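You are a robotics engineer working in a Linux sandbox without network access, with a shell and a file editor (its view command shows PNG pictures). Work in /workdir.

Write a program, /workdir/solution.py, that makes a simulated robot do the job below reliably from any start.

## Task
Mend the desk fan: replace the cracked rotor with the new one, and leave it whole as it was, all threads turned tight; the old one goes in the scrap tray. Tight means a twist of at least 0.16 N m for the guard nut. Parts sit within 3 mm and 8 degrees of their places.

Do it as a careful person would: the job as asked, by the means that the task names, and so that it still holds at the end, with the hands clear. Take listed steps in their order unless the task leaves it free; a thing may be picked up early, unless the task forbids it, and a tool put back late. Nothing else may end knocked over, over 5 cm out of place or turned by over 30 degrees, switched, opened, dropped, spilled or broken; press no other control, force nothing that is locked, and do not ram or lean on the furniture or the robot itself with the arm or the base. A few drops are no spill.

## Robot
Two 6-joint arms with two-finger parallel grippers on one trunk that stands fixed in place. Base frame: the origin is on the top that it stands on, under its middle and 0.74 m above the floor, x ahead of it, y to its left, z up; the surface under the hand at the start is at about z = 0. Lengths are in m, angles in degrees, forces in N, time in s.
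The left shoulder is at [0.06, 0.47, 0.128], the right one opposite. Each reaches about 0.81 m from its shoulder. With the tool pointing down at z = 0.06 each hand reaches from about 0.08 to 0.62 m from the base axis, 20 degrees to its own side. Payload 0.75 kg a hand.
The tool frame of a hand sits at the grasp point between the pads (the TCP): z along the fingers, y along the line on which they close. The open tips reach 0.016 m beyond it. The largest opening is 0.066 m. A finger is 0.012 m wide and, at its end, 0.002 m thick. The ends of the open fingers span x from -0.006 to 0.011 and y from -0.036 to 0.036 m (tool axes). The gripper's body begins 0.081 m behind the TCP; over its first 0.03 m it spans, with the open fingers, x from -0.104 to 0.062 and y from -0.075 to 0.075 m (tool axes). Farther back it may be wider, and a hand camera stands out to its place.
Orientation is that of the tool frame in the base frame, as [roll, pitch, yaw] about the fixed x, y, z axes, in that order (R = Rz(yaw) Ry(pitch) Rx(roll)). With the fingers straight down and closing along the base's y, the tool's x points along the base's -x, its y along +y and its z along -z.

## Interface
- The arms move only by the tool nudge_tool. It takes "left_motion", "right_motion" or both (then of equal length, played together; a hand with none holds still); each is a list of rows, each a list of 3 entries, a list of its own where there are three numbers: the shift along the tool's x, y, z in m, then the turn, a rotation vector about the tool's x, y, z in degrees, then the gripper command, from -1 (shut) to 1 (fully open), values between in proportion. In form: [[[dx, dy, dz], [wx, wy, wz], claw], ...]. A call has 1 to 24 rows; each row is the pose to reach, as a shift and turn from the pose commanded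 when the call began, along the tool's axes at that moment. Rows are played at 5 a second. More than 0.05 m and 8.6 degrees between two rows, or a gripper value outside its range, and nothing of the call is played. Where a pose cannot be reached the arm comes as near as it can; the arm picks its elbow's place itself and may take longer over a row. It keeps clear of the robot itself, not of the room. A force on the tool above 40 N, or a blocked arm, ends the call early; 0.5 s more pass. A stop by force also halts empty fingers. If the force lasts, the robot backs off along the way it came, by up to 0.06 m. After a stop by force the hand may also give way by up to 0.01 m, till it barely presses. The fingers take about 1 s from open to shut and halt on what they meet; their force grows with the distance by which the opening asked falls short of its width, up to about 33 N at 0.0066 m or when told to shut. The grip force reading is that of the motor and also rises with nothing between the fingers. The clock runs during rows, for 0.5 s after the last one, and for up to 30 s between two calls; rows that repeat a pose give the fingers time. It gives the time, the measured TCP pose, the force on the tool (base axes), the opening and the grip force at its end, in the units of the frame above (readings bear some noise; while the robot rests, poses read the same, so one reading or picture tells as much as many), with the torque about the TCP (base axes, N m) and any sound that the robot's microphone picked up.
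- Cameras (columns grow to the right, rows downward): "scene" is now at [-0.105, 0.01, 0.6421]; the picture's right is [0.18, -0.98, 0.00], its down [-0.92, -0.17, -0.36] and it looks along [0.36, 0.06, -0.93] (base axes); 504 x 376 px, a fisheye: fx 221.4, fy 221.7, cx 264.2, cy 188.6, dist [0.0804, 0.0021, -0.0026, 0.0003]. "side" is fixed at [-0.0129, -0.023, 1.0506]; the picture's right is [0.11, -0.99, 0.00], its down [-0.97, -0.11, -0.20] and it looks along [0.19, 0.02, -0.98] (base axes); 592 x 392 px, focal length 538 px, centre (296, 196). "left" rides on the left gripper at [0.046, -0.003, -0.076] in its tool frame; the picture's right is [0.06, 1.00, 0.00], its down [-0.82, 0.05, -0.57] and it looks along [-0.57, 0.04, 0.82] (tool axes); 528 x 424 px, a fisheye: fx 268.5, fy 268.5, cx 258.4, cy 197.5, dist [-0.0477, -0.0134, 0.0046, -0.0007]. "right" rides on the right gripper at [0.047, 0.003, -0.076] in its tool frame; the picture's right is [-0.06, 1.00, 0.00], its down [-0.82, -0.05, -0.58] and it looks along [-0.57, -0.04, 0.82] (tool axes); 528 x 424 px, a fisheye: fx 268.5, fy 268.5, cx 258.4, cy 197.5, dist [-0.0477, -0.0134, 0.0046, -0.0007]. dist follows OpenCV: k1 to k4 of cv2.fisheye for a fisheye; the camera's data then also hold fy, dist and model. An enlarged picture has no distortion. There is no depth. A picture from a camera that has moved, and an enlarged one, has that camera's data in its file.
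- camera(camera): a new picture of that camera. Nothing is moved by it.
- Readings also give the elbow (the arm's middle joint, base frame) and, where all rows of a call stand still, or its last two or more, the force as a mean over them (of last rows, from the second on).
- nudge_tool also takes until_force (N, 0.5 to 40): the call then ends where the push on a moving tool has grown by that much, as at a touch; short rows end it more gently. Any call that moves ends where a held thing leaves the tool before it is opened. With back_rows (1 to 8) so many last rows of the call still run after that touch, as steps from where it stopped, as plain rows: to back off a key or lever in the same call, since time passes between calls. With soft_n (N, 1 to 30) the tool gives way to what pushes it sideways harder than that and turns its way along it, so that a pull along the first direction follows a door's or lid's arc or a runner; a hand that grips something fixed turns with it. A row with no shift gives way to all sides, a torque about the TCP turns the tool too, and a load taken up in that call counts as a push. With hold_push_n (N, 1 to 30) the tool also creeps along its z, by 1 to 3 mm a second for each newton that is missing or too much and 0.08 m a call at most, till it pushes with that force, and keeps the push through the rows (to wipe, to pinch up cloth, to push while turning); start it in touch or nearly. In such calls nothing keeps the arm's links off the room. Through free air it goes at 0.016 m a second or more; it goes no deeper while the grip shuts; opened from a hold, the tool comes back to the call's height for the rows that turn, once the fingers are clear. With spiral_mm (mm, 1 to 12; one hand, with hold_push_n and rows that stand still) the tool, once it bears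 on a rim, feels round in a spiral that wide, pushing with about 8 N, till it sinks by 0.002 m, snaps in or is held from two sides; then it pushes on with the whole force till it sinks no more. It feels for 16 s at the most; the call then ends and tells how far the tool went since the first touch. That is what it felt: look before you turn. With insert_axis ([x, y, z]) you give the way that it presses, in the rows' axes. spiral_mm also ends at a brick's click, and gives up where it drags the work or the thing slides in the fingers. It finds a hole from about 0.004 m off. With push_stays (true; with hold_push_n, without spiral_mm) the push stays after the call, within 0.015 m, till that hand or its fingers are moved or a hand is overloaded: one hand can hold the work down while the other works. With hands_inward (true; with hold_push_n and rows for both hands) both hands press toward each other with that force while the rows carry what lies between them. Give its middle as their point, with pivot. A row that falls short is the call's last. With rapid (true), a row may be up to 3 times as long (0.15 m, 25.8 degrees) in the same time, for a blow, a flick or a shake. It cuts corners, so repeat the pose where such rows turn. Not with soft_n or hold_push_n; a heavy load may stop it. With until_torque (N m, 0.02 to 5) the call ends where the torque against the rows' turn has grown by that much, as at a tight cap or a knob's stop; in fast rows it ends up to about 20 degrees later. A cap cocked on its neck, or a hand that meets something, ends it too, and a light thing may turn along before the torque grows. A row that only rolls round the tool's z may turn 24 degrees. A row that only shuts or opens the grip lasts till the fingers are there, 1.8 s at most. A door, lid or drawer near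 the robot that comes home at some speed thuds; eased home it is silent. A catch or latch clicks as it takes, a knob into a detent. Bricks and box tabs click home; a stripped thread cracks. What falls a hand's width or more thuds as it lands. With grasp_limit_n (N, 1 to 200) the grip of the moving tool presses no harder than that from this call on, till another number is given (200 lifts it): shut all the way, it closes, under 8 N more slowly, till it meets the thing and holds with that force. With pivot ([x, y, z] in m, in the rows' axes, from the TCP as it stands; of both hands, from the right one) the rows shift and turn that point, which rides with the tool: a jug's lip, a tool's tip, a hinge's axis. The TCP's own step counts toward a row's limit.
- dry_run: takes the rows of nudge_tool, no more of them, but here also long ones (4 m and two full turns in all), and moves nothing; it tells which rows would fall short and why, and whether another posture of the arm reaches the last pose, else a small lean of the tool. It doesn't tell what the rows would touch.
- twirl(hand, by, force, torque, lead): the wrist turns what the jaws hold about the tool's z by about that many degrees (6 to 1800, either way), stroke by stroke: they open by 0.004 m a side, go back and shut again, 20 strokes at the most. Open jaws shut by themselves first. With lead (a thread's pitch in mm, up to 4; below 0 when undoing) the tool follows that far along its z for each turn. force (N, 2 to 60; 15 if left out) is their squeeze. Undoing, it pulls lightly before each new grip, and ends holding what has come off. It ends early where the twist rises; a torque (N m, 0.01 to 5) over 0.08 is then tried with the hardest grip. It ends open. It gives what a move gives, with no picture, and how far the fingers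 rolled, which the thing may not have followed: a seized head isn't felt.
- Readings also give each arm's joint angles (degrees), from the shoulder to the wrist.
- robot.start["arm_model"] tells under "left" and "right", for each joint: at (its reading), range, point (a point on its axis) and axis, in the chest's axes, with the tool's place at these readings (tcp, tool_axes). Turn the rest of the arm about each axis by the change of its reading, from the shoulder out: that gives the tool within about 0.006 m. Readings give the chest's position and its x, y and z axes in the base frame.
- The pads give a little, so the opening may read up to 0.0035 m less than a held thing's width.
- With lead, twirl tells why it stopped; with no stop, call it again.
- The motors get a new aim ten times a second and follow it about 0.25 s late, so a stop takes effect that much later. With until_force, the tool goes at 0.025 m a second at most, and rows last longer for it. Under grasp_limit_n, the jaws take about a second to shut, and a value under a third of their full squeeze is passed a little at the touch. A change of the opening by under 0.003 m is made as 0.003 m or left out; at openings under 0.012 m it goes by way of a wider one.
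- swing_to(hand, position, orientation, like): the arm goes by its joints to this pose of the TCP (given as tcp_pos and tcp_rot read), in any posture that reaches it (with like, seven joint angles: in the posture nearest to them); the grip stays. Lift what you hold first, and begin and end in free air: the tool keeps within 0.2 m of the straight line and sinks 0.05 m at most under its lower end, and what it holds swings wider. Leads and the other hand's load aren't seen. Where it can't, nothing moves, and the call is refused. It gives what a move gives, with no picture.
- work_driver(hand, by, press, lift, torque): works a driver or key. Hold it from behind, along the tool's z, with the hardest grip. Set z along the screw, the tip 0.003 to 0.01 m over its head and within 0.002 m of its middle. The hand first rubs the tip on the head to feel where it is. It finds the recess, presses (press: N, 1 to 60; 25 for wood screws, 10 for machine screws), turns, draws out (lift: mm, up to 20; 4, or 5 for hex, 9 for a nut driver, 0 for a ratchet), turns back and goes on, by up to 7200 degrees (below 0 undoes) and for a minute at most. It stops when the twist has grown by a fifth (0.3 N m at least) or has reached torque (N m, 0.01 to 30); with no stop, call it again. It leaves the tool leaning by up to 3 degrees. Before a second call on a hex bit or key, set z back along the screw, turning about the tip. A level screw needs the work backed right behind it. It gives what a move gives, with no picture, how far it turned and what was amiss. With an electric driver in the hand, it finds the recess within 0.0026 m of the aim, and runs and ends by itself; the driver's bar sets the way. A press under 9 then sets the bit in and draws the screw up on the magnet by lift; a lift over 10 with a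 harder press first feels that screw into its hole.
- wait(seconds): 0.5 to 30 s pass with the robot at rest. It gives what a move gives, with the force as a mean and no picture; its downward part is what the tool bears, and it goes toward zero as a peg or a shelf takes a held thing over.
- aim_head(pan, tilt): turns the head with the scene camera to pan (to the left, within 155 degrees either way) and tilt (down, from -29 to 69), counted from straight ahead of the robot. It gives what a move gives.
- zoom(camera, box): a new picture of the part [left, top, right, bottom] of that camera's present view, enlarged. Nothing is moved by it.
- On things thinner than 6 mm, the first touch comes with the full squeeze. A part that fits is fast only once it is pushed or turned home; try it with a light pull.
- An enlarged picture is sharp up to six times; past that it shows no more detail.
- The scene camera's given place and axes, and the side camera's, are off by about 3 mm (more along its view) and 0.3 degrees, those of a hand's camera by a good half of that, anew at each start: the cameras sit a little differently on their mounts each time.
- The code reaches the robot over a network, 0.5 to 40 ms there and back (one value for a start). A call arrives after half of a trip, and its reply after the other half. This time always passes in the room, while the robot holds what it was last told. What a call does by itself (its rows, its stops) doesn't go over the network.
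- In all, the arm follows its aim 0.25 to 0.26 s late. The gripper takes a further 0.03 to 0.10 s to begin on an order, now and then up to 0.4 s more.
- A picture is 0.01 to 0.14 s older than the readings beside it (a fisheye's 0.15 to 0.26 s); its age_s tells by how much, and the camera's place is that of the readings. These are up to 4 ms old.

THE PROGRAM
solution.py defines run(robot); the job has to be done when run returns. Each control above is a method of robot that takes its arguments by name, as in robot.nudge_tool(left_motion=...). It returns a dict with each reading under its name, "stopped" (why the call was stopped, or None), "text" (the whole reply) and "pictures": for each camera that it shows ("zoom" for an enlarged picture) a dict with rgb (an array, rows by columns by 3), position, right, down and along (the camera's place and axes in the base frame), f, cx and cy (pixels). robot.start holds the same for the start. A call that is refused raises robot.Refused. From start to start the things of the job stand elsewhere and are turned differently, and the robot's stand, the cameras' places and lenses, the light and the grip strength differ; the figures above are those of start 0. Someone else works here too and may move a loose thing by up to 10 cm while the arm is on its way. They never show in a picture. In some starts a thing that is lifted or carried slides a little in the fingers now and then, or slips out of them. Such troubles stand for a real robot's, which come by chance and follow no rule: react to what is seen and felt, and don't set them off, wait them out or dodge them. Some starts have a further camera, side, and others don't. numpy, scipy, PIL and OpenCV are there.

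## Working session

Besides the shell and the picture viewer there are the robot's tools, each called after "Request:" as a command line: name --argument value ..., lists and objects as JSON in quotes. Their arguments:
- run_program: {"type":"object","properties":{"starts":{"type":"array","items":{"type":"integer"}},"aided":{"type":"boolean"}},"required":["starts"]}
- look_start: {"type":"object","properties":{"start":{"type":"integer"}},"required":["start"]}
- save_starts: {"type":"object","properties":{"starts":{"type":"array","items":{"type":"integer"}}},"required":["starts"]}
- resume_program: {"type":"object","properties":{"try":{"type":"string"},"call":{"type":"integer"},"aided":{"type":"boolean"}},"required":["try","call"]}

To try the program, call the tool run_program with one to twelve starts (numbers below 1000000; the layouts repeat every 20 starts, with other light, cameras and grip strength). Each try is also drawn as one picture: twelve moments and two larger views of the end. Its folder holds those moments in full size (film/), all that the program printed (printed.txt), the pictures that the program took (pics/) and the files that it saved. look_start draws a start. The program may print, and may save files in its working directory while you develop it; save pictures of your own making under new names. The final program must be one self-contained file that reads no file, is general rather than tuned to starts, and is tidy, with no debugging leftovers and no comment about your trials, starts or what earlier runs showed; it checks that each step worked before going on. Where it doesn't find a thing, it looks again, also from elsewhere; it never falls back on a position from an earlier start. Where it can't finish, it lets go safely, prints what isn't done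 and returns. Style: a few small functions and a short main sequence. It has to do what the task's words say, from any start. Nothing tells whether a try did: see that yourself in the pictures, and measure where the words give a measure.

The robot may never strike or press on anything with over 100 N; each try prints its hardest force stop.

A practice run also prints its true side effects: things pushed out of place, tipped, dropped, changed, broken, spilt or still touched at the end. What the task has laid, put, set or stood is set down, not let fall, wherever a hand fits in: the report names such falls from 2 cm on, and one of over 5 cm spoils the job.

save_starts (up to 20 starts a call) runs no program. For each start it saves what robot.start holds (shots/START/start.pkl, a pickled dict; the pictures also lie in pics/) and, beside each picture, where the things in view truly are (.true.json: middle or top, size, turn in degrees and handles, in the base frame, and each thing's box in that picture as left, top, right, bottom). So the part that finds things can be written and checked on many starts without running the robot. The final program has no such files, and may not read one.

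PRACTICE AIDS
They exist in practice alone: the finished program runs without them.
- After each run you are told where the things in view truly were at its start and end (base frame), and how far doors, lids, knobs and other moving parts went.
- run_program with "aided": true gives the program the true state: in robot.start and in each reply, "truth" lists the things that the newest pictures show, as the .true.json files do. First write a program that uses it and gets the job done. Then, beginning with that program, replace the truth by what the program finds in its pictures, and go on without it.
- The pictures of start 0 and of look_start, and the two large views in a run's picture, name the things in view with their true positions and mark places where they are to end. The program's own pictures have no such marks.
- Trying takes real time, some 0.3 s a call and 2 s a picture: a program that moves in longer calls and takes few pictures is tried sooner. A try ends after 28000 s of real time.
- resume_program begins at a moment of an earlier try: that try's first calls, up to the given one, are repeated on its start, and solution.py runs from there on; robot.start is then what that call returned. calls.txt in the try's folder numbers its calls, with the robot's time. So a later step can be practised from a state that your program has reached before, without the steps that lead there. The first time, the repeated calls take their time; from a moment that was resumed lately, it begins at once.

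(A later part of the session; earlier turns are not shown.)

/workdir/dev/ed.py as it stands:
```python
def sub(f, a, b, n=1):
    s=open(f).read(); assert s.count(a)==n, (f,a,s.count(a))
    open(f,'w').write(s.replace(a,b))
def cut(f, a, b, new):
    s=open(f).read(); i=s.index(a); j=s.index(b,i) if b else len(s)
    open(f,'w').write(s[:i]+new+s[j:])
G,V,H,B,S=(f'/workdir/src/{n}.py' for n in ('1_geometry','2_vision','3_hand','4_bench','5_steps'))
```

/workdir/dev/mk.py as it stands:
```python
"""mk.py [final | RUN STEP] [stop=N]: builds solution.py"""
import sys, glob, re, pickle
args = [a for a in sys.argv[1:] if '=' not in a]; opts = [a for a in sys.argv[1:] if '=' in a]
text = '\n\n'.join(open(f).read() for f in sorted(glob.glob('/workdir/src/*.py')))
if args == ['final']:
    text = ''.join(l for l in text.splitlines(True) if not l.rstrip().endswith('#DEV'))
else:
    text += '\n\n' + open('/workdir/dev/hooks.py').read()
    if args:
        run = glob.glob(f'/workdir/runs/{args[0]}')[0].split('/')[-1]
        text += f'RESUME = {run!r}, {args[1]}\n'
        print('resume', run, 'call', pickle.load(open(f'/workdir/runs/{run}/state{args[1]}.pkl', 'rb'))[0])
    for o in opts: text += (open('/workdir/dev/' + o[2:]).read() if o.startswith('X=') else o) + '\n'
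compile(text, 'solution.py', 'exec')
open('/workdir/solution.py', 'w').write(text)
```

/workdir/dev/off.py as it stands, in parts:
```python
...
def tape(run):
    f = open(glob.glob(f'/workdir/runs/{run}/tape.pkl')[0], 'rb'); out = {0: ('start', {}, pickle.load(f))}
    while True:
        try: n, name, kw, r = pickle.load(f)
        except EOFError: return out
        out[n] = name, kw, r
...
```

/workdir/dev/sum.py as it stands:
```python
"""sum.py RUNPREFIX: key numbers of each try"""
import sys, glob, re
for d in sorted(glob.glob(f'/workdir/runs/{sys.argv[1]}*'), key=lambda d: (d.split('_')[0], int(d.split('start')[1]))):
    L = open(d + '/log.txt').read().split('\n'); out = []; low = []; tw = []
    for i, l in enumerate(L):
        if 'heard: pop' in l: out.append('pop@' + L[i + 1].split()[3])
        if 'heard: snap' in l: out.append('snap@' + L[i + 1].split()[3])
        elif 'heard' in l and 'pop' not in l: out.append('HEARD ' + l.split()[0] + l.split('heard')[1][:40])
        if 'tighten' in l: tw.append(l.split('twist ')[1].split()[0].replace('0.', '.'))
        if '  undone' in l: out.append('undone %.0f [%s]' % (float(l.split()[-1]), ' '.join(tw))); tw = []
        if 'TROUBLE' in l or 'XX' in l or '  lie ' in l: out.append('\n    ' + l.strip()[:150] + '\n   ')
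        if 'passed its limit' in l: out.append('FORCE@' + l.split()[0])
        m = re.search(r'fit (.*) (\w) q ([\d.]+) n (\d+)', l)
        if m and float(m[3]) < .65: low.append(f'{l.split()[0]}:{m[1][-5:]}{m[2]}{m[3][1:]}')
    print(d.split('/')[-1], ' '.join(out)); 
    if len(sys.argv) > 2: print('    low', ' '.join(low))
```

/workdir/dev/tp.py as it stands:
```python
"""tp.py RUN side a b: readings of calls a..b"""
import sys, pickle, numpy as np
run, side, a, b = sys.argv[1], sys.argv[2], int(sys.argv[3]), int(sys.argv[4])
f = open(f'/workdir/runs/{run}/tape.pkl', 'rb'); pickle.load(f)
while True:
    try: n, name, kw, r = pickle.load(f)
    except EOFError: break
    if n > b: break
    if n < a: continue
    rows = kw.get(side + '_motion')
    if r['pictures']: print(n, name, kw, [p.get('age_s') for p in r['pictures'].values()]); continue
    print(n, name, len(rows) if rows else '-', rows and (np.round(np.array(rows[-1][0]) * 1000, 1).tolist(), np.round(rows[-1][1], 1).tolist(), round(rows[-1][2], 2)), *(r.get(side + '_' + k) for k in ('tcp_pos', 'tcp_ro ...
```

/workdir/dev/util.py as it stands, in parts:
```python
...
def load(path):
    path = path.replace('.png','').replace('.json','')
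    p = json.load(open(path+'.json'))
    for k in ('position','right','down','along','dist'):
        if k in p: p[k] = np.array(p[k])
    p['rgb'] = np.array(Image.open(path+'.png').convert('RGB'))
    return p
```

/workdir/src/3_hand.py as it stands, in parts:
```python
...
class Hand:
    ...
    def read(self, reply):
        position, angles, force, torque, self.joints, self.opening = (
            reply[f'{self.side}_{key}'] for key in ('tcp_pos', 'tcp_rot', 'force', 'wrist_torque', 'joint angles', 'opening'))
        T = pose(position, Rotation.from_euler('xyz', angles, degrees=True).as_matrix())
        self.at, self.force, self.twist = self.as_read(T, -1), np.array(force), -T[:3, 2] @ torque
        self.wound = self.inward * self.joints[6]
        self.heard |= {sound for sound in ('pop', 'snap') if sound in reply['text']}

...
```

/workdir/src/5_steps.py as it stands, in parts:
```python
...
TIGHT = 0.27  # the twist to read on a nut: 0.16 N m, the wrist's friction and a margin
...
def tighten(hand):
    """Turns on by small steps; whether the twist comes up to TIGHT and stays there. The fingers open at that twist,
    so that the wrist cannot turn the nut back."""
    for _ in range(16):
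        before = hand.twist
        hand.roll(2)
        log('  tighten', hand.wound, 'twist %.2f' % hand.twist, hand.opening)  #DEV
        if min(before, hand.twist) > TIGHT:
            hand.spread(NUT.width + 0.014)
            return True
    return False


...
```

Request:
resume_program --try "068_start75" --call 276 --aided true

```text
start 75: the program ran to its end; ended at 1080 s after 455 calls; force stops 0; side effects: none; picture: runs/069_start75/film.png
truly, at the start (base frame, m): desk fan middle [0.303, -0.092, 0.053], turned -102.0 degrees; fan guard middle [0.303, -0.092, 0.104], turned -102.0 degrees; new rotor middle [0.198, -0.312, 0.014], turned -120.0 degrees; guard nut middle [0.322, -0.004, 0.106], turned -102.0 degrees; guard nut middle [0.284, -0.18, 0.106], turned -102.0 degrees; cracked rotor middle [0.301, -0.094, 0.078], turned -102.0 degrees; scrap tray top [0.211, 0.193, 0.004], turned -122.0 degrees; leaflet middle [0.572, -0.091, 0.133], turned -82.0 degrees; scrap tray middle [0.211, 0.193, 0.015], turned -122.0 degrees
truly, at the end (base frame, m): desk fan middle [0.311, -0.079, 0.053], turned -103.0 degrees; fan guard middle [0.311, -0.079, 0.104], turned -103.0 degrees; new rotor middle [0.309, -0.08, 0.078], turned -118.0 degrees; guard nut middle [0.331, 0.009, 0.107], turned 28.0 degrees; guard nut middle [0.291, -0.167, 0.107], turned 33.0 degrees; cracked rotor middle [0.21, 0.188, 0.018], turned -100.0 degrees; scrap tray top [0.211, 0.193, 0.004], turned -122.0 degrees; scrap tray middle [0.211, 0.193, 0.015], turned -122.0 degrees
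Trouble in doing up the left nut: the nut is not where it was
The fan is mended.
```

```bash
cd /workdir; grep -E "  pull |popped" runs/069_start75/log.txt | cut -c1-170; grep -n "TROUBLE" -B12 -A8 runs/069_start75/log.txt | cut -c1-200; python3 dev/sum.py 069
```

```text
 306  449   pull 2 [0.0 0.1 -0.1 -0.0 -0.0 0.0] [ 0.6 -1.7  1.3] | [0.6 -1.9 -1.9 -0.5 0.9 -0.8] [ 4.4 -1.  17.5]
 307  450   pull 5 [0.0 0.1 -0.1 -0.0 -0.0 0.0] [-1.9  2.3 -3. ] | [0.6 -1.9 -1.9 -0.5 0.9 -0.8] [-0.1 -4.8 19.9]
 308  451   pull 8 [0.0 0.5 0.4 0.3 0.2 0.1] [-10.4  18.5 -12.7] | [0.5 -1.9 -1.9 -0.4 0.7 -0.5] [-0.1 -5.3 23.8]
 309  452   pull 11 [-0.5 0.6 0.9 0.5 0.4 -0.0] [ 3.4 -3.8 -4.8] | [0.2 -1.9 -2.1 -0.4 0.7 -0.4] [-2.2 -8.4 26.7]
 310  453   pull 14 [-0.8 0.7 0.9 0.5 0.3 -0.1] [ -4.8   9.3 -13.6] | [-0.0 -1.9 -2.1 -0.4 0.7 -0.4] [ 2.4 -5.7 35.3]
 311  454   pull 17 [0.2 -3.1 9.8 -0.8 0.2 0.1] [ -4.6  10.1 -10.5] | [0.8 -1.7 -2.3 -0.3 0.6 -0.8] [ 1.3 -2.3 29.7]
 312  455   popped [-1.7 3.3 20.5 1.5 0.8 -0.0] [-12.8  23.2  -6.2]
186- 589  858   fit fan S q 0.91 n 299 d [-0.9 -2.3 2.8 0.0 0.5 -1.2] sd [0.4 0.1 0.5 0.2 0.1 0.2] at [307.3 -86.6 101.8] y-98 t0.5 TRUE [312.0 -89.0 53.0] y-99.0 t0
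187- 589  858   fit fan S q 0.54 n 311 d [1.4 -2.9 2.6 0.1 0.4 -2.4] sd [0.8 0.3 1.2 0.3 0.2 0.3] at [309.6 -87.2 101.6] y-100 t0.4 TRUE [312.0 -89.0 53.0] y-99.0 t0
188- 592  862   fit nut S q 0.98 n 66 d [-2.9 -2.5 3.3 -0.0 -0.0 -0.0] sd [1.9 0.9 2.6 0.1 0.1 0.1] at [294.1 -175.5 102.3] y-90 t0.0 TRUE [298.0 -178.0 107.0] y37.0 t0
189- 592  862   fit nut S q 0.37 n 65 d [6.1 -8.4 1.2 -0.0 -0.0 -83.1] sd [2.7 1.3 3.7 0.1 0.1 2.0] at [303.1 -181.4 100.2] y-173 t0.0 TRUE [298.0 -178.0 107.0] y37.0 t0
190- 592  862   fit nut S q 0.82 n 66 d [2.6 -5.1 5.7 -0.0 -0.0 -0.0] sd [2.1 0.9 2.8 0.1 0.1 0.1] at [299.6 -178.1 104.7] y-90 t0.0 TRUE [298.0 -178.0 107.0] y37.0 t0
191- 593  862   fit nut S q 0.92 n 64 d [-2.6 -1.1 2.6 0.0 -0.0 -0.0] sd [0.5 1.0 3.1 0.1 0.1 0.1] at [0.4 191.9 2.6] y-90 t0.0 TRUE [6.0 190.0 8.0] y-141.0 t0
192- 593  862   fit nut S q 0.55 n 66 d [-1.8 0.4 0.5 -0.0 0.0 60.2] sd [0.6 1.1 3.4 0.1 0.1 1.8] at [1.2 193.4 13.5] y-30 t0.0 TRUE [6.0 190.0 8.0] y-141.0 t0
193- 593  862   fit nut S q 0.70 n 64 d [-1.7 0.6 2.5 -0.0 0.0 -0.0] sd [0.6 1.1 3.3 0.1 0.1 0.1] at [1.3 193.6 7.5] y-90 t0.0 TRUE [6.0 190.0 8.0] y-141.0 t0
194- 593  862   lie 0 [0.4 191.9 0.0] ('left', 0, 0)
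195- 597  872   fit nut l q 1.00 n 64 d [9.2 -2.7 -0.7 -0.0 0.0 -0.0] sd [0.1 0.4 1.1 0.1 0.1 0.1] at [9.6 189.2 -0.7] y-90 t0.0 TRUE [50.0 210.0 8.0] y-144.0 t0
196- 599  877   settle 2 [-0.6 0.2 -0.6 0.1 0.0 -0.1] bias [0.2 0.0 -0.6 0.1 0.0 -0.0]
197- 600  877   fit nut l q 0.00 n 64 d [0.0 0.0 0.0 0.0 0.0 0.0] sd [6.0 6.0 4.0 0.1 0.1 0.1] at [9.6 189.2 -0.7] y-90 t0.0 TRUE [82.0 224.0 8.0] y-147.0 t0
198: 600  877 TROUBLE doing up the left nut the nut is not where it was
199- 613  893   fit fan S q 0.89 n 299 d [0.0 -0.0 2.7 0.1 0.4 0.0] sd [0.4 0.1 0.5 0.2 0.1 0.2] at [307.4 -86.6 101.7] y-98 t0.5 TRUE [312.0 -89.0 53.0] y-99.0 t0
200- 613  893   fit fan S q 0.50 n 312 d [1.3 0.3 6.7 0.1 -1.6 -2.1] sd [0.8 0.3 1.1 0.3 0.2 0.3] at [308.7 -86.3 105.7] y-101 t1.6 TRUE [312.0 -89.0 53.0] y-99.0 t0
201- 616  896   fit nut S q 1.00 n 66 d [-2.8 -2.5 3.4 -0.0 -0.0 -0.0] sd [1.9 0.8 2.6 0.1 0.1 0.1] at [294.2 -175.5 102.4] y-90 t0.0 TRUE [298.0 -178.0 107.0] y37.0 t0
202- 616  896   fit nut S q 0.32 n 78 d [5.6 -4.9 0.7 0.0 -0.0 109.8] sd [2.7 1.2 3.8 0.1 0.1 2.4] at [302.6 -177.9 99.7] y20 t0.0 TRUE [298.0 -178.0 107.0] y37.0 t0
203- 616  896   fit nut S q 0.80 n 66 d [2.6 -5.0 5.8 -0.0 -0.0 -0.0] sd [2.0 0.9 2.8 0.1 0.1 0.1] at [299.6 -178.0 104.8] y-90 t0.0 TRUE [298.0 -178.0 107.0] y37.0 t0
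204- 617  896   fit nut S q 0.95 n 64 d [-1.7 -3.0 2.8 0.0 -0.0 -0.0] sd [0.8 1.1 3.1 0.1 0.1 0.1] at [76.3 226.0 2.8] y-90 t0.0 TRUE [82.0 224.0 8.0] y-147.0 t0
205- 617  896   fit nut S q 0.67 n 61 d [-0.4 -1.2 -0.4 -0.0 -0.0 -120.5] sd [1.0 1.2 3.5 0.1 0.1 1.9] at [77.6 227.8 12.6] y150 t0.0 TRUE [82.0 224.0 8.0] y-147.0 t0
206- 617  896   fit nut S q 0.73 n 64 d [-0.3 -1.1 3.1 -0.0 -0.0 -0.0] sd [0.9 1.2 3.3 0.1 0.1 0.1] at [77.7 227.9 8.1] y-90 t0.0 TRUE [82.0 224.0 8.0] y-147.0 t0
069_start75 pop@17 snap@6 
    474  664   lie 0 [336.4 -314.8 0.0] ('right', 0, 0)
    undone 5 [-.03 .26 .30 .40] 
    593  862   lie 0 [0.4 191.9 0.0] ('left', 0, 0)
    
    600  877 TROUBLE doing up the left nut the nut is not where it was
    
    617  896   lie 0 [76.3 226.0 0.0] ('left', 0, 0)
    undone 12 [.21 .41 .49]
```

```bash
cd /workdir; cat > /tmp/e.py <<'EOF'
exec(open('dev/ed.py').read())
sub(S, '''    """Turns on by small steps; whether the twist comes up to TIGHT and stays there. The fingers open at that twist,
    so that the wrist cannot turn the nut back."""
''', '''    """Turns on by small steps; whether the twist, as a mean of two readings, comes up to TIGHT. The fingers open at
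    that twist, so that the wrist cannot turn the nut back."""
''', 1)
sub(S, "        if min(before, hand.twist) > TIGHT:\n", "        if (before + hand.twist) / 2 > TIGHT:\n", 1)
EOF
python3 /tmp/e.py; python3 dev/mk.py; cp -r src bak/src070
```

```text
(no output)
```

Request:
run_program --starts '[40,41,44,45,46,47,48,49,78,83,85,86]' --aided true

```text
start 40: the program ran to its end; ended at 1105 s after 725 calls; force stops 0; side effects: none; picture: runs/070_start40/film.png
truly, at the start (base frame, m): desk fan middle [0.182, -0.021, 0.053], turned -96.0 degrees; fan guard middle [0.182, -0.021, 0.104], turned -96.0 degrees; new rotor middle [0.123, -0.294, 0.014], turned -73.0 degrees; guard nut middle [0.192, 0.068, 0.106], turned -96.0 degrees; guard nut middle [0.172, -0.111, 0.106], turned -96.0 degrees; cracked rotor middle [0.181, -0.023, 0.078], turned -96.0 degrees; scrap tray top [0.173, 0.269, 0.004], turned -82.0 degrees; leaflet middle [0.475, 0.102, 0.133], turned -76.0 degrees; scrap tray middle [0.173, 0.269, 0.015], turned -82.0 degrees
truly, at the end (base frame, m): desk fan middle [0.177, -0.014, 0.053], turned -101.0 degrees; fan guard middle [0.177, -0.013, 0.104], turned -101.0 degrees; new rotor middle [0.177, -0.016, 0.078], turned -67.0 degrees; guard nut middle [0.194, 0.074, 0.107], turned 34.0 degrees; guard nut middle [0.161, -0.103, 0.107], turned -6.0 degrees; cracked rotor middle [0.173, 0.267, 0.018], turned -146.0 degrees; scrap tray top [0.173, 0.267, 0.004], turned -82.0 degrees; scrap tray middle [0.173, 0.267, 0.015], turned -82.0 degrees; leaflet middle [0.475, 0.102, 0.133], turned -76.0 degrees
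The fan is mended.

start 41: the program ran to its end; ended at 1122 s after 752 calls; force stops 0; side effects: none; picture: runs/070_start41/film.png
truly, at the start (base frame, m): desk fan middle [0.292, 0.001, 0.053], turned -127.0 degrees; fan guard middle [0.292, 0.001, 0.104], turned -127.0 degrees; new rotor middle [0.252, -0.238, 0.014], turned -105.0 degrees; guard nut middle [0.346, 0.073, 0.106], turned -127.0 degrees; guard nut middle [0.237, -0.07, 0.106], turned -127.0 degrees; cracked rotor middle [0.289, 0.001, 0.078], turned -127.0 degrees; scrap tray top [0.26, 0.326, 0.004], turned -105.0 degrees; scrap tray middle [0.26, 0.326, 0.015], turned -105.0 degrees; leaflet middle [0.596, 0.017, 0.133], turned -92.0 degrees
truly, at the end (base frame, m): desk fan middle [0.287, 0.016, 0.053], turned -138.0 degrees; fan guard middle [0.287, 0.016, 0.104], turned -139.0 degrees; new rotor middle [0.285, 0.015, 0.078], turned -108.0 degrees; guard nut middle [0.354, 0.076, 0.107], turned 15.0 degrees; guard nut middle [0.22, -0.044, 0.107], turned 18.0 degrees; cracked rotor middle [0.256, 0.318, 0.018], turned 143.0 degrees; scrap tray top [0.26, 0.326, 0.004], turned -105.0 degrees; scrap tray middle [0.26, 0.326, 0.015], turned -105.0 degrees
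Trouble in fitting the new rotor: the new rotor is not where it was
The fan is mended.

start 44: the program ran to its end; ended at 1029 s after 702 calls; force stops 0; side effects: none; picture: runs/070_start44/film.png
truly, at the start (base frame, m): desk fan middle [0.343, -0.041, 0.053], turned -76.0 degrees; fan guard middle [0.343, -0.041, 0.104], turned -76.0 degrees; new rotor middle [0.203, -0.321, 0.014], turned -124.0 degrees; guard nut middle [0.322, 0.046, 0.106], turned -76.0 degrees; guard nut middle [0.364, -0.129, 0.106], turned -76.0 degrees; cracked rotor middle [0.342, -0.043, 0.078], turned -76.0 degrees; scrap tray top [0.194, 0.219, 0.004], turned -109.0 degrees; leaflet middle [0.587, -0.12, 0.133], turned -93.0 degrees; scrap tray middle [0.194, 0.219, 0.015], turned -109.0 degrees
truly, at the end (base frame, m): desk fan middle [0.354, -0.038, 0.053], turned -62.0 degrees; fan guard middle [0.354, -0.037, 0.104], turned -62.0 degrees; new rotor middle [0.351, -0.039, 0.078], turned -113.0 degrees; guard nut middle [0.312, 0.041, 0.106], turned 79.0 degrees; guard nut middle [0.395, -0.118, 0.107], turned 33.0 degrees; cracked rotor middle [0.196, 0.217, 0.018], turned -103.0 degrees; scrap tray top [0.195, 0.217, 0.004], turned -109.0 degrees; scrap tray middle [0.195, 0.217, 0.015], turned -109.0 degrees; leaflet middle [0.587, -0.12, 0.133], turned -93.0 degrees
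The fan is mended.

start 45: the program ran to its end; ended at 1172 s after 776 calls; force stops 0; side effects: none; picture: runs/070_start45/film.png
truly, at the start (base frame, m): desk fan middle [0.368, -0.021, 0.053], turned -95.0 degrees; fan guard middle [0.368, -0.021, 0.104], turned -95.0 degrees; new rotor middle [0.352, -0.235, 0.014], turned -92.0 degrees; guard nut middle [0.376, 0.069, 0.106], turned -95.0 degrees; guard nut middle [0.361, -0.111, 0.106], turned -95.0 degrees; cracked rotor middle [0.366, -0.022, 0.078], turned -95.0 degrees; scrap tray top [0.219, 0.24, 0.004], turned -83.0 degrees; scrap tray middle [0.219, 0.24, 0.015], turned -83.0 degrees; leaflet middle [0.606, -0.013, 0.133], turned -94.0 degrees
truly, at the end (base frame, m): desk fan middle [0.354, -0.031, 0.053], turned -92.0 degrees; fan guard middle [0.354, -0.031, 0.104], turned -92.0 degrees; new rotor middle [0.353, -0.033, 0.078], turned -70.0 degrees; guard nut middle [0.357, 0.059, 0.107], turned 59.0 degrees; guard nut middle [0.351, -0.121, 0.107], turned 41.0 degrees; cracked rotor middle [0.22, 0.241, 0.018], turned -94.0 degrees; scrap tray top [0.219, 0.24, 0.004], turned -83.0 degrees; scrap tray middle [0.219, 0.24, 0.015], turned -83.0 degrees
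Trouble in fitting the guard: the guard is not where it was
The fan is mended.

start 46: the program ran to its end; ended at 1126 s after 733 calls; force stops 0; side effects: none; picture: runs/070_start46/film.png
truly, at the start (base frame, m): desk fan middle [0.274, -0.044, 0.053], turned -140.0 degrees; fan guard middle [0.274, -0.044, 0.104], turned -140.0 degrees; new rotor middle [0.306, -0.29, 0.014], turned -31.0 degrees; guard nut middle [0.343, 0.014, 0.106], turned -140.0 degrees; guard nut middle [0.205, -0.102, 0.106], turned -140.0 degrees; cracked rotor middle [0.272, -0.044, 0.078], turned -140.0 degrees; scrap tray top [0.237, 0.246, 0.004], turned -123.0 degrees; leaflet middle [0.553, 0.049, 0.133], turned -87.0 degrees; scrap tray middle [0.237, 0.246, 0.015], turned -123.0 degrees
truly, at the end (base frame, m): desk fan middle [0.279, -0.03, 0.053], turned -141.0 degrees; fan guard middle [0.279, -0.029, 0.104], turned -141.0 degrees; new rotor middle [0.28, -0.031, 0.078], turned -9.0 degrees; guard nut middle [0.349, 0.027, 0.107], turned 26.0 degrees; guard nut middle [0.209, -0.086, 0.107], turned -6.0 degrees; cracked rotor middle [0.232, 0.244, 0.018], turned 174.0 degrees; scrap tray top [0.238, 0.245, 0.004], turned -123.0 degrees; scrap tray middle [0.238, 0.245, 0.015], turned -123.0 degrees
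The fan is mended.

start 47: the program ran to its end; ended at 1119 s after 811 calls; force stops 0; side effects: df nut on the floor; picture: runs/070_start47/film.png
truly, at the start (base frame, m): desk fan middle [0.301, -0.021, 0.053], turned -90.0 degrees; fan guard middle [0.301, -0.021, 0.104], turned -90.0 degrees; new rotor middle [0.3, -0.237, 0.014], turned -80.0 degrees; guard nut middle [0.301, 0.069, 0.106], turned -90.0 degrees; guard nut middle [0.3, -0.111, 0.106], turned -90.0 degrees; cracked rotor middle [0.299, -0.023, 0.078], turned -90.0 degrees; scrap tray top [0.286, 0.254, 0.004], turned -111.0 degrees; scrap tray middle [0.286, 0.254, 0.015], turned -111.0 degrees; leaflet middle [0.511, -0.151, 0.133], turned -88.0 degrees
truly, at the end (base frame, m): 
Trouble in taking the left nut off: stopped in row 6 (left hand): the held thing left the tool; the commanded pose is now the measured one
Trouble in doing up the left nut: the nut is not to be seen
Trouble in doing up the left nut: the nut is not to be seen
Trouble in doing up the left nut: the nut is not to be seen
Trouble in doing up the left nut: the nut is not to be seen
Trouble in doing up the left nut: the nut is not to be seen
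Not done: doing up the left nut, leaving the fan in its place

start 48: the program ran to its end; ended at 1166 s after 751 calls; force stops 0; side effects: none; picture: runs/070_start48/film.png
truly, at the start (base frame, m): desk fan middle [0.206, 0.027, 0.053], turned -97.0 degrees; fan guard middle [0.206, 0.027, 0.104], turned -97.0 degrees; new rotor middle [0.168, -0.251, 0.014], turned -37.0 degrees; guard nut middle [0.216, 0.117, 0.106], turned -97.0 degrees; guard nut middle [0.196, -0.062, 0.106], turned -97.0 degrees; cracked rotor middle [0.204, 0.026, 0.078], turned -97.0 degrees; scrap tray top [0.265, 0.325, 0.004], turned -94.0 degrees; leaflet middle [0.524, -0.015, 0.133], turned -96.0 degrees; scrap tray middle [0.265, 0.325, 0.015], turned -94.0 degrees
truly, at the end (base frame, m): desk fan middle [0.21, 0.03, 0.053], turned -94.0 degrees; fan guard middle [0.21, 0.03, 0.104], turned -94.0 degrees; new rotor middle [0.211, 0.028, 0.078], turned -28.0 degrees; guard nut middle [0.216, 0.12, 0.107], turned 39.0 degrees; guard nut middle [0.204, -0.059, 0.107], turned 48.0 degrees; cracked rotor middle [0.263, 0.325, 0.018], turned -120.0 degrees; scrap tray top [0.265, 0.325, 0.004], turned -94.0 degrees; scrap tray middle [0.265, 0.325, 0.015], turned -94.0 degrees
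Trouble in doing up the left nut: the nut is not where it was
The fan is mended.

start 49: the program ran to its end; ended at 1080 s after 715 calls; force stops 0; side effects: none; picture: runs/070_start49/film.png
truly, at the start (base frame, m): desk fan middle [0.308, -0.007, 0.053], turned -62.0 degrees; fan guard middle [0.308, -0.007, 0.104], turned -62.0 degrees; new rotor middle [0.284, -0.256, 0.014], turned -79.0 degrees; guard nut middle [0.265, 0.072, 0.106], turned -62.0 degrees; guard nut middle [0.35, -0.087, 0.106], turned -62.0 degrees; cracked rotor middle [0.307, -0.01, 0.078], turned -62.0 degrees; scrap tray top [0.227, 0.279, 0.004], turned -98.0 degrees; scrap tray middle [0.227, 0.279, 0.015], turned -98.0 degrees; leaflet middle [0.586, 0.089, 0.133], turned -96.0 degrees
truly, at the end (base frame, m): desk fan middle [0.309, -0.007, 0.053], turned -64.0 degrees; fan guard middle [0.31, -0.007, 0.104], turned -64.0 degrees; new rotor middle [0.308, -0.009, 0.078], turned -64.0 degrees; guard nut middle [0.27, 0.075, 0.107], turned 74.0 degrees; guard nut middle [0.348, -0.088, 0.107], turned 72.0 degrees; cracked rotor middle [0.224, 0.284, 0.018], turned -136.0 degrees; scrap tray top [0.228, 0.279, 0.004], turned -98.0 degrees; scrap tray middle [0.228, 0.279, 0.015], turned -98.0 degrees
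The fan is mended.

start 78: the program ran to its end; ended at 1046 s after 707 calls; force stops 0; side effects: none; picture: runs/070_start78/film.png
truly, at the start (base frame, m): desk fan middle [0.28, -0.03, 0.053], turned -104.0 degrees; fan guard middle [0.28, -0.03, 0.104], turned -104.0 degrees; new rotor middle [0.323, -0.251, 0.014], turned 170.0 degrees; guard nut middle [0.301, 0.058, 0.106], turned -104.0 degrees; guard nut middle [0.259, -0.117, 0.106], turned -104.0 degrees; cracked rotor middle [0.278, -0.031, 0.078], turned -104.0 degrees; scrap tray top [0.148, 0.232, 0.004], turned -117.0 degrees; leaflet middle [0.546, -0.013, 0.133], turned -87.0 degrees; scrap tray middle [0.148, 0.232, 0.015], turned -117.0 degrees
truly, at the end (base frame, m): desk fan middle [0.277, -0.021, 0.053], turned -101.0 degrees; fan guard middle [0.277, -0.02, 0.104], turned -102.0 degrees; new rotor middle [0.275, -0.02, 0.078], turned -164.0 degrees; guard nut middle [0.295, 0.067, 0.107], turned 36.0 degrees; guard nut middle [0.259, -0.11, 0.107], turned 42.0 degrees; cracked rotor middle [0.148, 0.233, 0.018], turned -155.0 degrees; scrap tray top [0.148, 0.231, 0.004], turned -117.0 degrees; scrap tray middle [0.148, 0.231, 0.015], turned -117.0 degrees
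The fan is mended.

start 83: the program ran to its end; ended at 1155 s after 752 calls; force stops 0; side effects: none; picture: runs/070_start83/film.png
truly, at the start (base frame, m): desk fan middle [0.201, -0.033, 0.053], turned -74.0 degrees; fan guard middle [0.201, -0.033, 0.104], turned -74.0 degrees; new rotor middle [0.147, -0.27, 0.014], turned -13.0 degrees; guard nut middle [0.177, 0.054, 0.106], turned -74.0 degrees; guard nut middle [0.226, -0.119, 0.106], turned -74.0 degrees; cracked rotor middle [0.2, -0.035, 0.078], turned -74.0 degrees; scrap tray top [0.199, 0.239, 0.004], turned -123.0 degrees; leaflet middle [0.51, 0.028, 0.133], turned -97.0 degrees; scrap tray middle [0.199, 0.239, 0.015], turned -123.0 degrees
truly, at the end (base frame, m): desk fan middle [0.204, -0.031, 0.053], turned -72.0 degrees; fan guard middle [0.204, -0.031, 0.104], turned -72.0 degrees; new rotor middle [0.205, -0.033, 0.078], turned -12.0 degrees; guard nut middle [0.177, 0.055, 0.107], turned 71.0 degrees; guard nut middle [0.231, -0.117, 0.107], turned 51.0 degrees; cracked rotor middle [0.194, 0.239, 0.018], turned -2.0 degrees; scrap tray top [0.199, 0.239, 0.004], turned -123.0 degrees; scrap tray middle [0.199, 0.239, 0.015], turned -123.0 degrees
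The fan is mended.

start 85: the program ran to its end; ended at 1130 s after 748 calls; force stops 0; side effects: none; picture: runs/070_start85/film.png
truly, at the start (base frame, m): desk fan middle [0.368, -0.021, 0.053], turned -95.0 degrees; fan guard middle [0.368, -0.021, 0.104], turned -95.0 degrees; new rotor middle [0.352, -0.235, 0.014], turned -92.0 degrees; guard nut middle [0.376, 0.069, 0.106], turned -95.0 degrees; guard nut middle [0.361, -0.111, 0.106], turned -95.0 degrees; cracked rotor middle [0.366, -0.022, 0.078], turned -95.0 degrees; scrap tray top [0.219, 0.24, 0.004], turned -83.0 degrees; scrap tray middle [0.219, 0.24, 0.015], turned -83.0 degrees; leaflet middle [0.606, -0.013, 0.133], turned -94.0 degrees
truly, at the end (base frame, m): desk fan middle [0.362, -0.024, 0.053], turned -98.0 degrees; fan guard middle [0.363, -0.024, 0.104], turned -97.0 degrees; new rotor middle [0.361, -0.026, 0.078], turned -77.0 degrees; guard nut middle [0.374, 0.065, 0.107], turned 60.0 degrees; guard nut middle [0.351, -0.113, 0.107], turned 41.0 degrees; cracked rotor middle [0.217, 0.24, 0.018], turned -94.0 degrees; scrap tray top [0.219, 0.239, 0.004], turned -83.0 degrees; scrap tray middle [0.219, 0.239, 0.015], turned -83.0 degrees
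The fan is mended.

start 86: the program ran to its end; ended at 1265 s after 837 calls; force stops 0; side effects: none; picture: runs/070_start86/film.png
truly, at the start (base frame, m): desk fan middle [0.274, -0.044, 0.053], turned -140.0 degrees; fan guard middle [0.274, -0.044, 0.104], turned -140.0 degrees; new rotor middle [0.306, -0.29, 0.014], turned -31.0 degrees; guard nut middle [0.343, 0.014, 0.106], turned -140.0 degrees; guard nut middle [0.205, -0.102, 0.106], turned -140.0 degrees; cracked rotor middle [0.272, -0.044, 0.078], turned -140.0 degrees; scrap tray top [0.237, 0.246, 0.004], turned -123.0 degrees; leaflet middle [0.553, 0.049, 0.133], turned -87.0 degrees; scrap tray middle [0.237, 0.246, 0.015], turned -123.0 degrees
truly, at the end (base frame, m): desk fan middle [0.279, -0.034, 0.053], turned -135.0 degrees; fan guard middle [0.279, -0.034, 0.104], turned -135.0 degrees; new rotor middle [0.281, -0.036, 0.078], turned 1.0 degrees; guard nut middle [0.343, 0.03, 0.107], turned 12.0 degrees; guard nut middle [0.216, -0.098, 0.107], turned 7.0 degrees; cracked rotor middle [0.233, 0.251, 0.018], turned 168.0 degrees; scrap tray top [0.238, 0.246, 0.004], turned -123.0 degrees; scrap tray middle [0.238, 0.246, 0.015], turned -123.0 degrees
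Trouble in scrapping the cracked rotor: the cracked rotor has slipped
Trouble in clearing away: the cracked rotor has slipped
Trouble in clearing away: the cracked rotor has slipped
The fan is mended.
```

```bash
cd /workdir; python3 dev/sum.py 070; grep -n "TROUBLE" -m1 -B22 -A16 runs/070_start47/log.txt | cut -c1-210
```

```text
070_start40 pop@20 snap@9 
    482  705   lie 0 [36.7 -183.5 0.0] ('right', 0, 0)
    undone 10 [.09 .37 .36] 
    604  904   lie 0 [50.5 186.0 0.0] ('left', 0, 0)
    undone -3 [.16 .30 .41]
070_start41 pop@17 
    375  544 TROUBLE fitting the new rotor the new rotor is not where it was
    snap@6 
    507  720   lie 0 [382.4 -296.5 0.0] ('right', 0, 0)
    undone 4 [.15 .40] 
    629  915   lie 0 [481.9 384.0 0.0] ('left', 0, 0)
    undone 0 [.19 .32 .37]
070_start44 pop@20 snap@9 
    466  650   lie 0 [340.1 -264.5 0.0] ('right', 0, 0)
    undone 9 [.18 .23 .25 .30] 
    587  840   lie 0 [383.6 178.9 0.0] ('left', 0, 0)
    undone 7 [.16 .41]
070_start45 pop@20 snap@9 
    474  695 TROUBLE fitting the guard the guard is not where it was
    
    543  788   lie 0 [329.2 -358.5 0.0] ('right', 0, 0)
    undone 8 [.05 .34 .34] 
    664  985   lie 0 [71.2 180.8 0.0] ('left', 0, 0)
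    undone 10 [.24 .34]
070_start46 pop@17 snap@6 
    497  728   lie 0 [444.5 -321.5 0.0] ('right', 0, 0)
    undone 3 [.11 .32 .43] 
    618  935   lie 0 [57.5 181.4 0.0] ('left', 0, 0)
    undone 11 [.25 .33]
070_start47 HEARD 213: thud', 'stopped in row 6 (left hand):  
    213  335 TROUBLE taking the left nut off stopped in row 6 (left hand): the held thing left the tool; the commanded pose is now the measured one
    HEARD 214: thud, thud, thud'] pop@17 snap@9 
    469  672   lie 0 [345.1 -492.0 0.0] ('right', 0, 0)
    undone 3 [.13 .31 .27] 
    623  908 TROUBLE doing up the left nut the nut is not to be seen
    
    669  960 TROUBLE doing up the left nut the nut is not to be seen
    
    716 1012 TROUBLE doing up the left nut the nut is not to be seen
    
    763 1065 TROUBLE doing up the left nut the nut is not to be seen
    
    809 1117 TROUBLE doing up the left nut the nut is not to be seen
   
070_start48 pop@26 snap@6 
    486  717   lie 0 [71.2 -183.9 0.0] ('right', 0, 0)
    undone 1 [.14 .26 .30] 
    612  933   lie 0 [445.9 350.3 0.0] ('left', 0, 0)
    
    618  943 TROUBLE doing up the left nut the nut is not where it was
    
    635  961   lie 0 [499.9 345.9 0.0] ('left', 0, 0)
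    undone 4 [.25 .36]
070_start49 pop@20 snap@9 
    476  690   lie 0 [413.7 -259.2 0.0] ('right', 0, 0)
    undone 5 [.24 .38] 
    599  891   lie 0 [70.6 180.1 0.0] ('left', 0, 0)
    undone 9 [.15 .36 .30]
070_start78 pop@23 snap@6 
    473  667   lie 0 [331.1 -386.8 0.0] ('right', 0, 0)
    undone 2 [.31 .29] 
    596  866   lie 0 [338.3 319.0 0.0] ('left', 0, 0)
    undone 7 [.19 .35 .30]
070_start83 pop@20 snap@6 
    495  725   lie 0 [33.4 -192.2 0.0] ('right', 0, 0)
    undone 2 [.09 .39 .45] 
    622  936   lie 0 [1.6 200.1 0.0] ('left', 0, 0)
    undone 13 [.05 .31 .26]
070_start85 pop@20 snap@9 
    505  730   lie 0 [324.8 -362.5 0.0] ('right', 0, 0)
    undone 10 [.17 .29 .35] 
    632  938   lie 0 [61.5 178.0 0.0] ('left', 0, 0)
    undone 8 [.23 .38]
070_start86 pop@20 
    351  526 TROUBLE scrapping the cracked rotor the cracked rotor has slipped
    
    369  556 TROUBLE clearing away the cracked rotor has slipped
    
    379  572 TROUBLE clearing away the cracked rotor has slipped
    snap@6 
    570  824   lie 0 [439.3 -334.4 0.0] ('right', 0, 0)
    undone 10 [.13 .31 .41] 
    692 1033   lie 0 [64.9 176.6 0.0] ('left', 0, 0)
    undone 11 [.16 .16 .10 .25 .27 .24 .23 .34]
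75- 153  235   settle 1 [-0.7 -0.7 0.2 -0.1 0.0 -0.1] bias [0.4 -0.9 3.7 -0.4 -0.2 0.1]
76- 156  241   stroke -332 j7 -165.8 twist 0.00 [300.6 67.7 121.6] 0.0241 [-5.8 10.9 -7.4]
77- 162  249   fit nut l q 0.98 n 58 d [0.7 -0.8 0.4 -0.0 -0.0 0.0] sd [0.2 0.2 0.5 0.1 0.1 0.1] at [301.3 67.0 99.5] y-45 t0.0 TRUE [298.0 66.0 108.0] y-149.0 t0
78- 163  251   settle 1 [0.5 0.6 -0.6 0.2 0.0 0.1] bias [0.7 -0.5 3.3 -0.3 -0.2 0.2]
79- 166  257   stroke -332 j7 -165.8 twist -0.04 [300.3 68.1 122.5] 0.0241 [ 3.4 -4.3  0.3]
80- 172  265   fit nut l q 0.97 n 59 d [1.4 -1.1 0.7 -0.0 -0.0 -0.0] sd [0.2 0.2 0.5 0.1 0.1 0.1] at [301.5 67.3 100.3] y-46 t0.0 TRUE [298.0 66.0 109.0] y-177.0 t0
81- 173  267   settle 1 [0.2 -0.5 -0.8 0.0 0.1 -0.0] bias [0.8 -0.8 2.8 -0.3 -0.1 0.2]
82- 176  273   stroke -332 j7 -165.5 twist -0.01 [301.9 69.6 124.5] 0.0241 [ 0.4  2.4 -1.6]
83- 182  281   fit nut l q 0.98 n 58 d [1.6 -1.0 0.0 0.0 -0.0 0.0] sd [0.2 0.2 0.5 0.1 0.1 0.1] at [303.3 68.5 101.5] y-46 t0.0 TRUE [300.0 67.0 110.0] y154.0 t0
84- 184  285   settle 2 [0.1 0.6 -0.6 0.2 0.0 -0.3] bias [1.1 -0.7 3.8 -0.4 -0.2 0.0]
85- 187  291   stroke -332 j7 -165.8 twist -0.06 [301.6 68.8 125.8] 0.0241 [-5.6  8.8 -5.2]
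86- 193  299   fit nut l q 0.97 n 59 d [0.5 -0.2 -0.4 0.0 -0.0 0.0] sd [0.2 0.2 0.5 0.1 0.1 0.1] at [302.1 68.6 102.5] y-45 t0.0 TRUE [299.0 67.0 111.0] y125.0 t0
87- 194  302   settle 1 [-0.5 0.1 -1.1 0.3 0.2 0.1] bias [0.8 -0.6 3.0 -0.2 -0.1 0.1]
88- 197  307   stroke -332 j7 -165.6 twist -0.03 [300.8 69.3 125.1] 0.0241 [-6.2 10.1 -5. ]
89- 203  316   fit nut l q 0.98 n 60 d [0.6 -0.2 0.8 0.0 -0.0 -0.0] sd [0.2 0.2 0.5 0.1 0.1 0.1] at [301.6 69.4 103.2] y-46 t0.0 TRUE [298.0 68.0 112.0] y94.0 t0
90- 204  318   settle 1 [-0.5 0.2 -0.5 -0.1 -0.0 -0.0] bias [0.4 -0.4 2.7 -0.3 -0.1 0.1]
91- 207  324   stroke -332 j7 -165.4 twist 0.01 [300.5 69.7 126.8] 0.0241 [ 0.9 -0.8 -0.8]
92- 210  327   fit fan l q 0.80 n 90 d [0.4 -1.1 -0.7 0.3 -0.2 0.1] sd [0.6 0.4 1.9 1.6 1.7 0.6] at [300.9 68.6 97.7] y-90 t0.5 TRUE [301.0 -22.0 53.0] y-88.0 t0
93- 210  327   fit fan l q 0.54 n 84 d [5.9 -5.2 -2.7 -0.4 -0.9 1.1] sd [5.3 0.5 1.8 1.7 2.3 3.4] at [306.7 65.3 125.5] y-89 t11.1 TRUE [301.0 -22.0 53.0] y-88.0 t0
94- 210  327   behind standing 0.80 hanging 0.54
95- 211  327     true [('k fan', [0.301, -0.022, 0.053], -88.0, 0), ('d nut', [0.299, 0.068, 0.143], 65.0, 3)]
96- 213  335   !! nudge_tool ['heard: thud', 'stopped in row 6 (left hand): the held thing left the tool; the commanded pose is now the measured one']
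97: 213  335 TROUBLE taking the left nut off stopped in row 6 (left hand): the held thing left the tool; the commanded pose is now the measured one
98- 214  336   !! nudge_tool ['heard: thud, thud, thud']
99- 227  351   fit fan S q 0.87 n 246 d [0.9 2.6 3.5 0.4 0.2 0.2] sd [0.4 0.1 0.6 0.2 0.2 0.2] at [300.7 -17.6 102.5] y-88 t0.4 
100- 227  351   fit fan S q 0.34 n 257 d [6.1 5.8 5.7 -1.7 0.3 -5.8] sd [1.2 0.3 1.7 0.4 0.3 0.5] at [305.9 -14.4 104.7] y-94 t1.7 
101- 230  354   fit nut S q 1.00 n 67 d [-2.7 -1.1 2.1 -0.0 -0.0 -0.0] sd [2.2 2.4 3.1 0.1 0.1 0.1] at [345.3 -492.1 2.1] y-90 t0.0 
102- 230  354   fit nut S q 0.51 n 74 d [-2.2 -0.7 -0.0 0.0 0.0 -0.3] sd [2.5 2.7 3.5 0.1 0.1 2.5] at [345.8 -491.7 13.0] y-90 t0.0 
103- 230  354   fit nut S q 0.77 n 64 d [-0.1 -4.1 3.2 -0.0 -0.0 -0.0] sd [2.2 2.5 3.2 0.1 0.1 0.1] at [347.9 -495.1 8.2] y-90 t0.0 
104- 230  354 ==== step 2 taking the guard off
105- 235  358   fit fan S q 0.88 n 246 d [0.0 -0.0 3.5 0.3 0.2 -0.0] sd [0.4 0.1 0.6 0.2 0.2 0.2] at [300.7 -17.7 102.5] y-88 t0.4 
106- 235  358   fit fan S q 0.43 n 258 d [1.4 0.3 1.9 -0.3 -1.7 0.2] sd [1.1 0.4 1.5 0.5 0.4 0.4] at [302.1 -17.3 100.9] y-88 t1.7 
107- 238  361   fit guard S q 0.87 n 246 d [-0.4 -0.2 3.9 0.3 0.2 0.0] sd [0.4 0.1 0.6 0.2 0.1 0.2] at [300.3 -17.8 102.9] y-88 t0.4 
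108- 240  363   free ahead 0.426
109- 240  363   spot [120.0 -152.0 0.0] margin 0.010
110- 244  371   fit guard r q 0.82 n 197 d [3.5 -5.9 -2.1 -0.1 0.4 -2.2] sd [0.1 0.3 0.2 0.4 0.3 0.2] at [303.8 -23.7 96.9] y-91 t0.4 
111- 244  371   tilt right [-2.3 1.3 0.0]
112- 247  379   settle 3 [-0.9 0.4 0.8 0.1 0.0 0.1] bias [0.7 1.5 5.6 0.7 -0.3 -0.0]
113- 248  379   fit guard r q 0.90 n 165 d [0.2 0.2 0.9 0.3 -0.1 0.5] sd [0.1 0.2 0.1 0.2 0.2 0.1] at [304.5 -23.5 97.8] y-90 t0.3 
```

View /workdir/runs/070_start47/film.png

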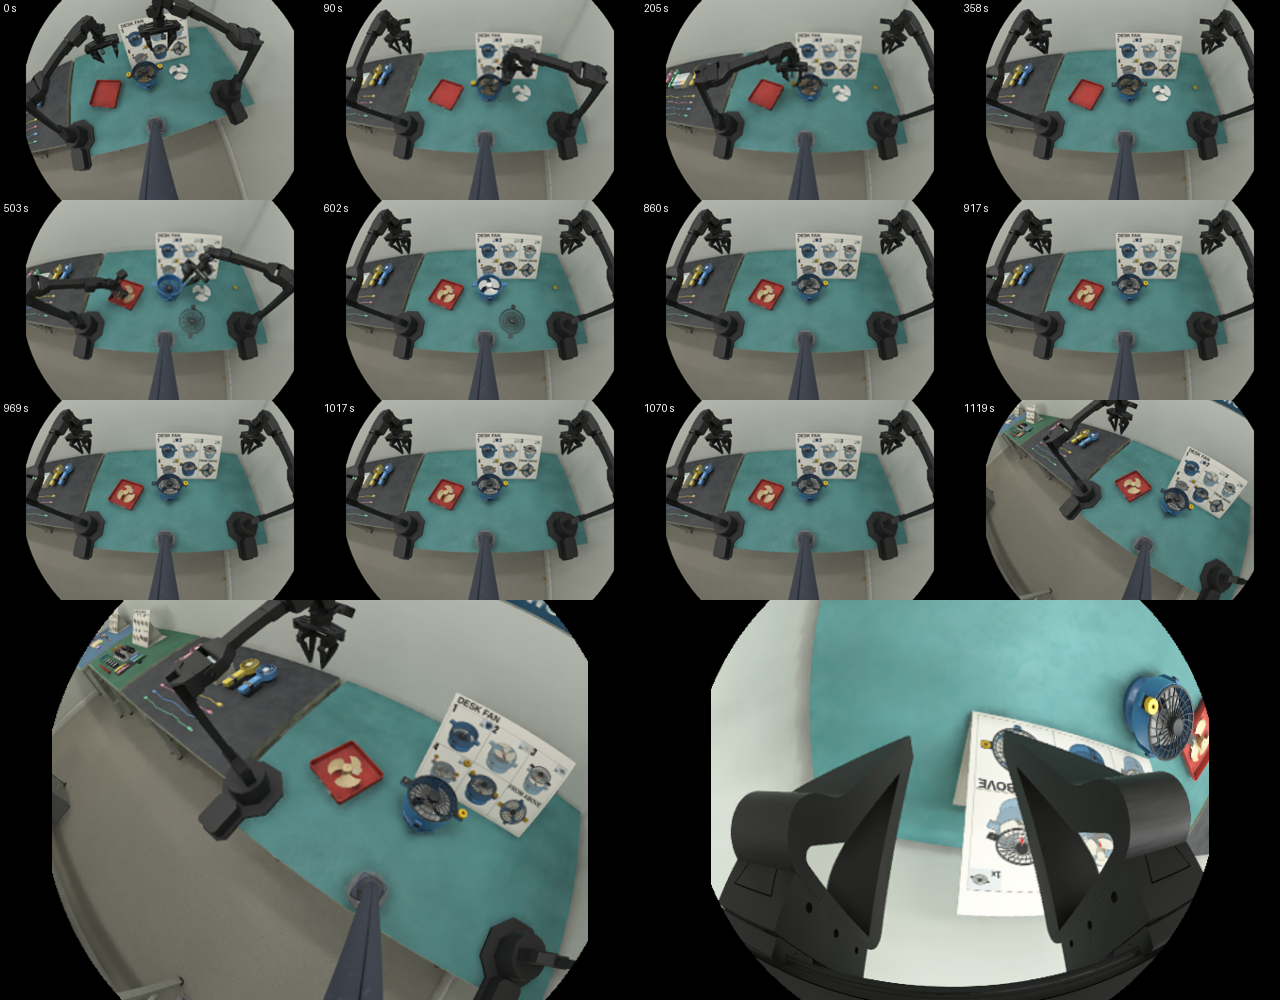

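```bash
cd /workdir; python3 dev/tp.py 070_start47 left 207 215; grep -n "spot" runs/070_start47/log.txt | head; python3 - <<'EOF'
import pickle, numpy as np
f = open('/workdir/runs/070_start47/tape.pkl', 'rb'); pickle.load(f)
while True:
    n, name, kw, r = pickle.load(f)
    if n in (212, 213):
        print(n, r['time_s'])
        for row in kw['left_motion']: print(np.round(np.array(row[0])*1000), np.round(row[1]))
    if n > 213: break
EOF
grep -l "left the tool" runs/*/log.txt
```

```text
207 nudge_tool 16 ([-0.0, -0.0, -0.9], [-0.0, -0.0, 28.0], -1.0) [0.3005, 0.0697, 0.1268] [-178.6, 1.6, -74.5] [0.9, -0.8, -0.8] [0.27, 0.27, 0.02] 0.0241 32.6 j7 165.4 
208 nudge_tool 5 ([-1.5, -0.6, -29.1], [0.9, 3.4, 0.0], -1.0) [0.3008, 0.07, 0.1451] [-178.0, -0.5, -73.9] [-1.7, 1.5, -8.9] [-0.41, -0.13, -0.02] 0.0241 33.1 j7 166.1 
209 nudge_tool 3 ([-0.4, -0.3, -10.8], [0.3, 1.3, 0.0], -1.0) [0.3008, 0.0705, 0.1567] [-177.5, -1.8, -73.9] [0.5, -2.0, -8.3] [-0.23, -0.15, -0.01] 0.0241 33.5 j7 166.1 
210 camera {'camera': 'left'} [0.171]
211 camera {'camera': 'left'} [0.18]
212 nudge_tool 24 ([-92.6, 128.2, -25.0], [-8.3, 2.2, 162.1], -1.0) [0.1524, 0.123, 0.1785] [178.7, -2.1, 124.4] [4.8, -15.6, 2.3] [-0.13, 0.03, 0.03] 0.0241 32.6 j7 19.8 
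213 nudge_tool 8 ([17.3, -9.4, 121.5], [-1.1, 0.1, 21.1], -1.0) [0.134, 0.1365, 0.1234] [178.4, -1.0, 102.9] [-1.0, 1.0, -0.9] [-0.08, -0.05, 0.02] 0.0 25.0 j7 1.8 stopped in row 6 (left hand): the held thing left the tool; 
214 nudge_tool 2 ([-0.5, 0.4, -2.7], [-0.0, -0.3, -0.1], -1.0) [0.1343, 0.1374, 0.1236] [178.4, -1.2, 102.9] [1.1, 0.1, -1.5] [0.32, 0.12, 0.03] 0.0 24.9 j7 1.7 
215 nudge_tool 2 ([0.0, 0.0, -0.0], [0.0, -0.0, -0.0], -0.58) [0.1347, 0.1373, 0.1238] [178.3, -1.2, 102.8] [0.5, -0.8, -1.2] [0.23, 0.09, 0.03] 0.014 0.1 j7 1.7 
7:  10   20   spot [120.0 -152.0 0.0] margin 0.011
8:  10   20   spot [348.0 -500.0 0.0] margin 0.009
63: 127  194   spot [117.0 -152.0 0.0] margin 0.010
64: 127  194   spot [135.0 136.0 0.0] margin 0.012
109: 240  363   spot [120.0 -152.0 0.0] margin 0.010
212 332.9
[  1.  -1. -10.] [ 0. -0. -0.]
[ -2.   6. -10.] [-0.  0.  7.]
[ -6.  13. -11.] [-1.  0. 14.]
[ -9.  19. -12.] [-1.  0. 21.]
[-12.  26. -12.] [-2.  0. 28.]
[-16.  32. -13.] [-2.  0. 35.]
[-19.  39. -14.] [-2.  1. 42.]
[-23.  45. -14.] [-3.  1. 49.]
[-27.  51. -15.] [-3.  1. 56.]
[-31.  57. -16.] [-4.  1. 63.]
[-35.  63. -16.] [-4.  1. 70.]
[-39.  68. -17.] [-4.  1. 78.]
[-43.  74. -18.] [-5.  1. 85.]
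[-47.  79. -18.] [-5.  1. 92.]
[-51.  85. -19.] [-5.  1. 99.]
[-56.  90. -20.] [ -6.   1. 106.]
[-60.  95. -20.] [ -6.   2. 113.]
[-65. 100. -21.] [ -6.   2. 120.]
[-69. 105. -22.] [ -7.   2. 127.]
[-74. 110. -22.] [ -7.   2. 134.]
[-78. 115. -23.] [ -7.   2. 141.]
[-83. 119. -24.] [ -8.   2. 148.]
[-88. 124. -24.] [ -8.   2. 155.]
[-93. 128. -25.] [ -8.   2. 162.]
213 335.1
[ 6. -3. -0.] [-0.  0.  7.]
[12. -5. -0.] [-1.  0. 14.]
[18. -7. -0.] [-1.  0. 21.]
[18. -8. 30.] [-1.  0. 21.]
[18. -8. 61.] [-1.  0. 21.]
[17. -9. 91.] [-1.  0. 21.]
[ 17.  -9. 121.] [-1.  0. 21.]
[ 17.  -9. 121.] [-1.  0. 21.]
runs/048_start16/log.txt
runs/051_start1/log.txt
runs/055_start57/log.txt
runs/061_start64/log.txt
runs/061_start80/log.txt
runs/064_start56/log.txt
runs/070_start47/log.txt
```

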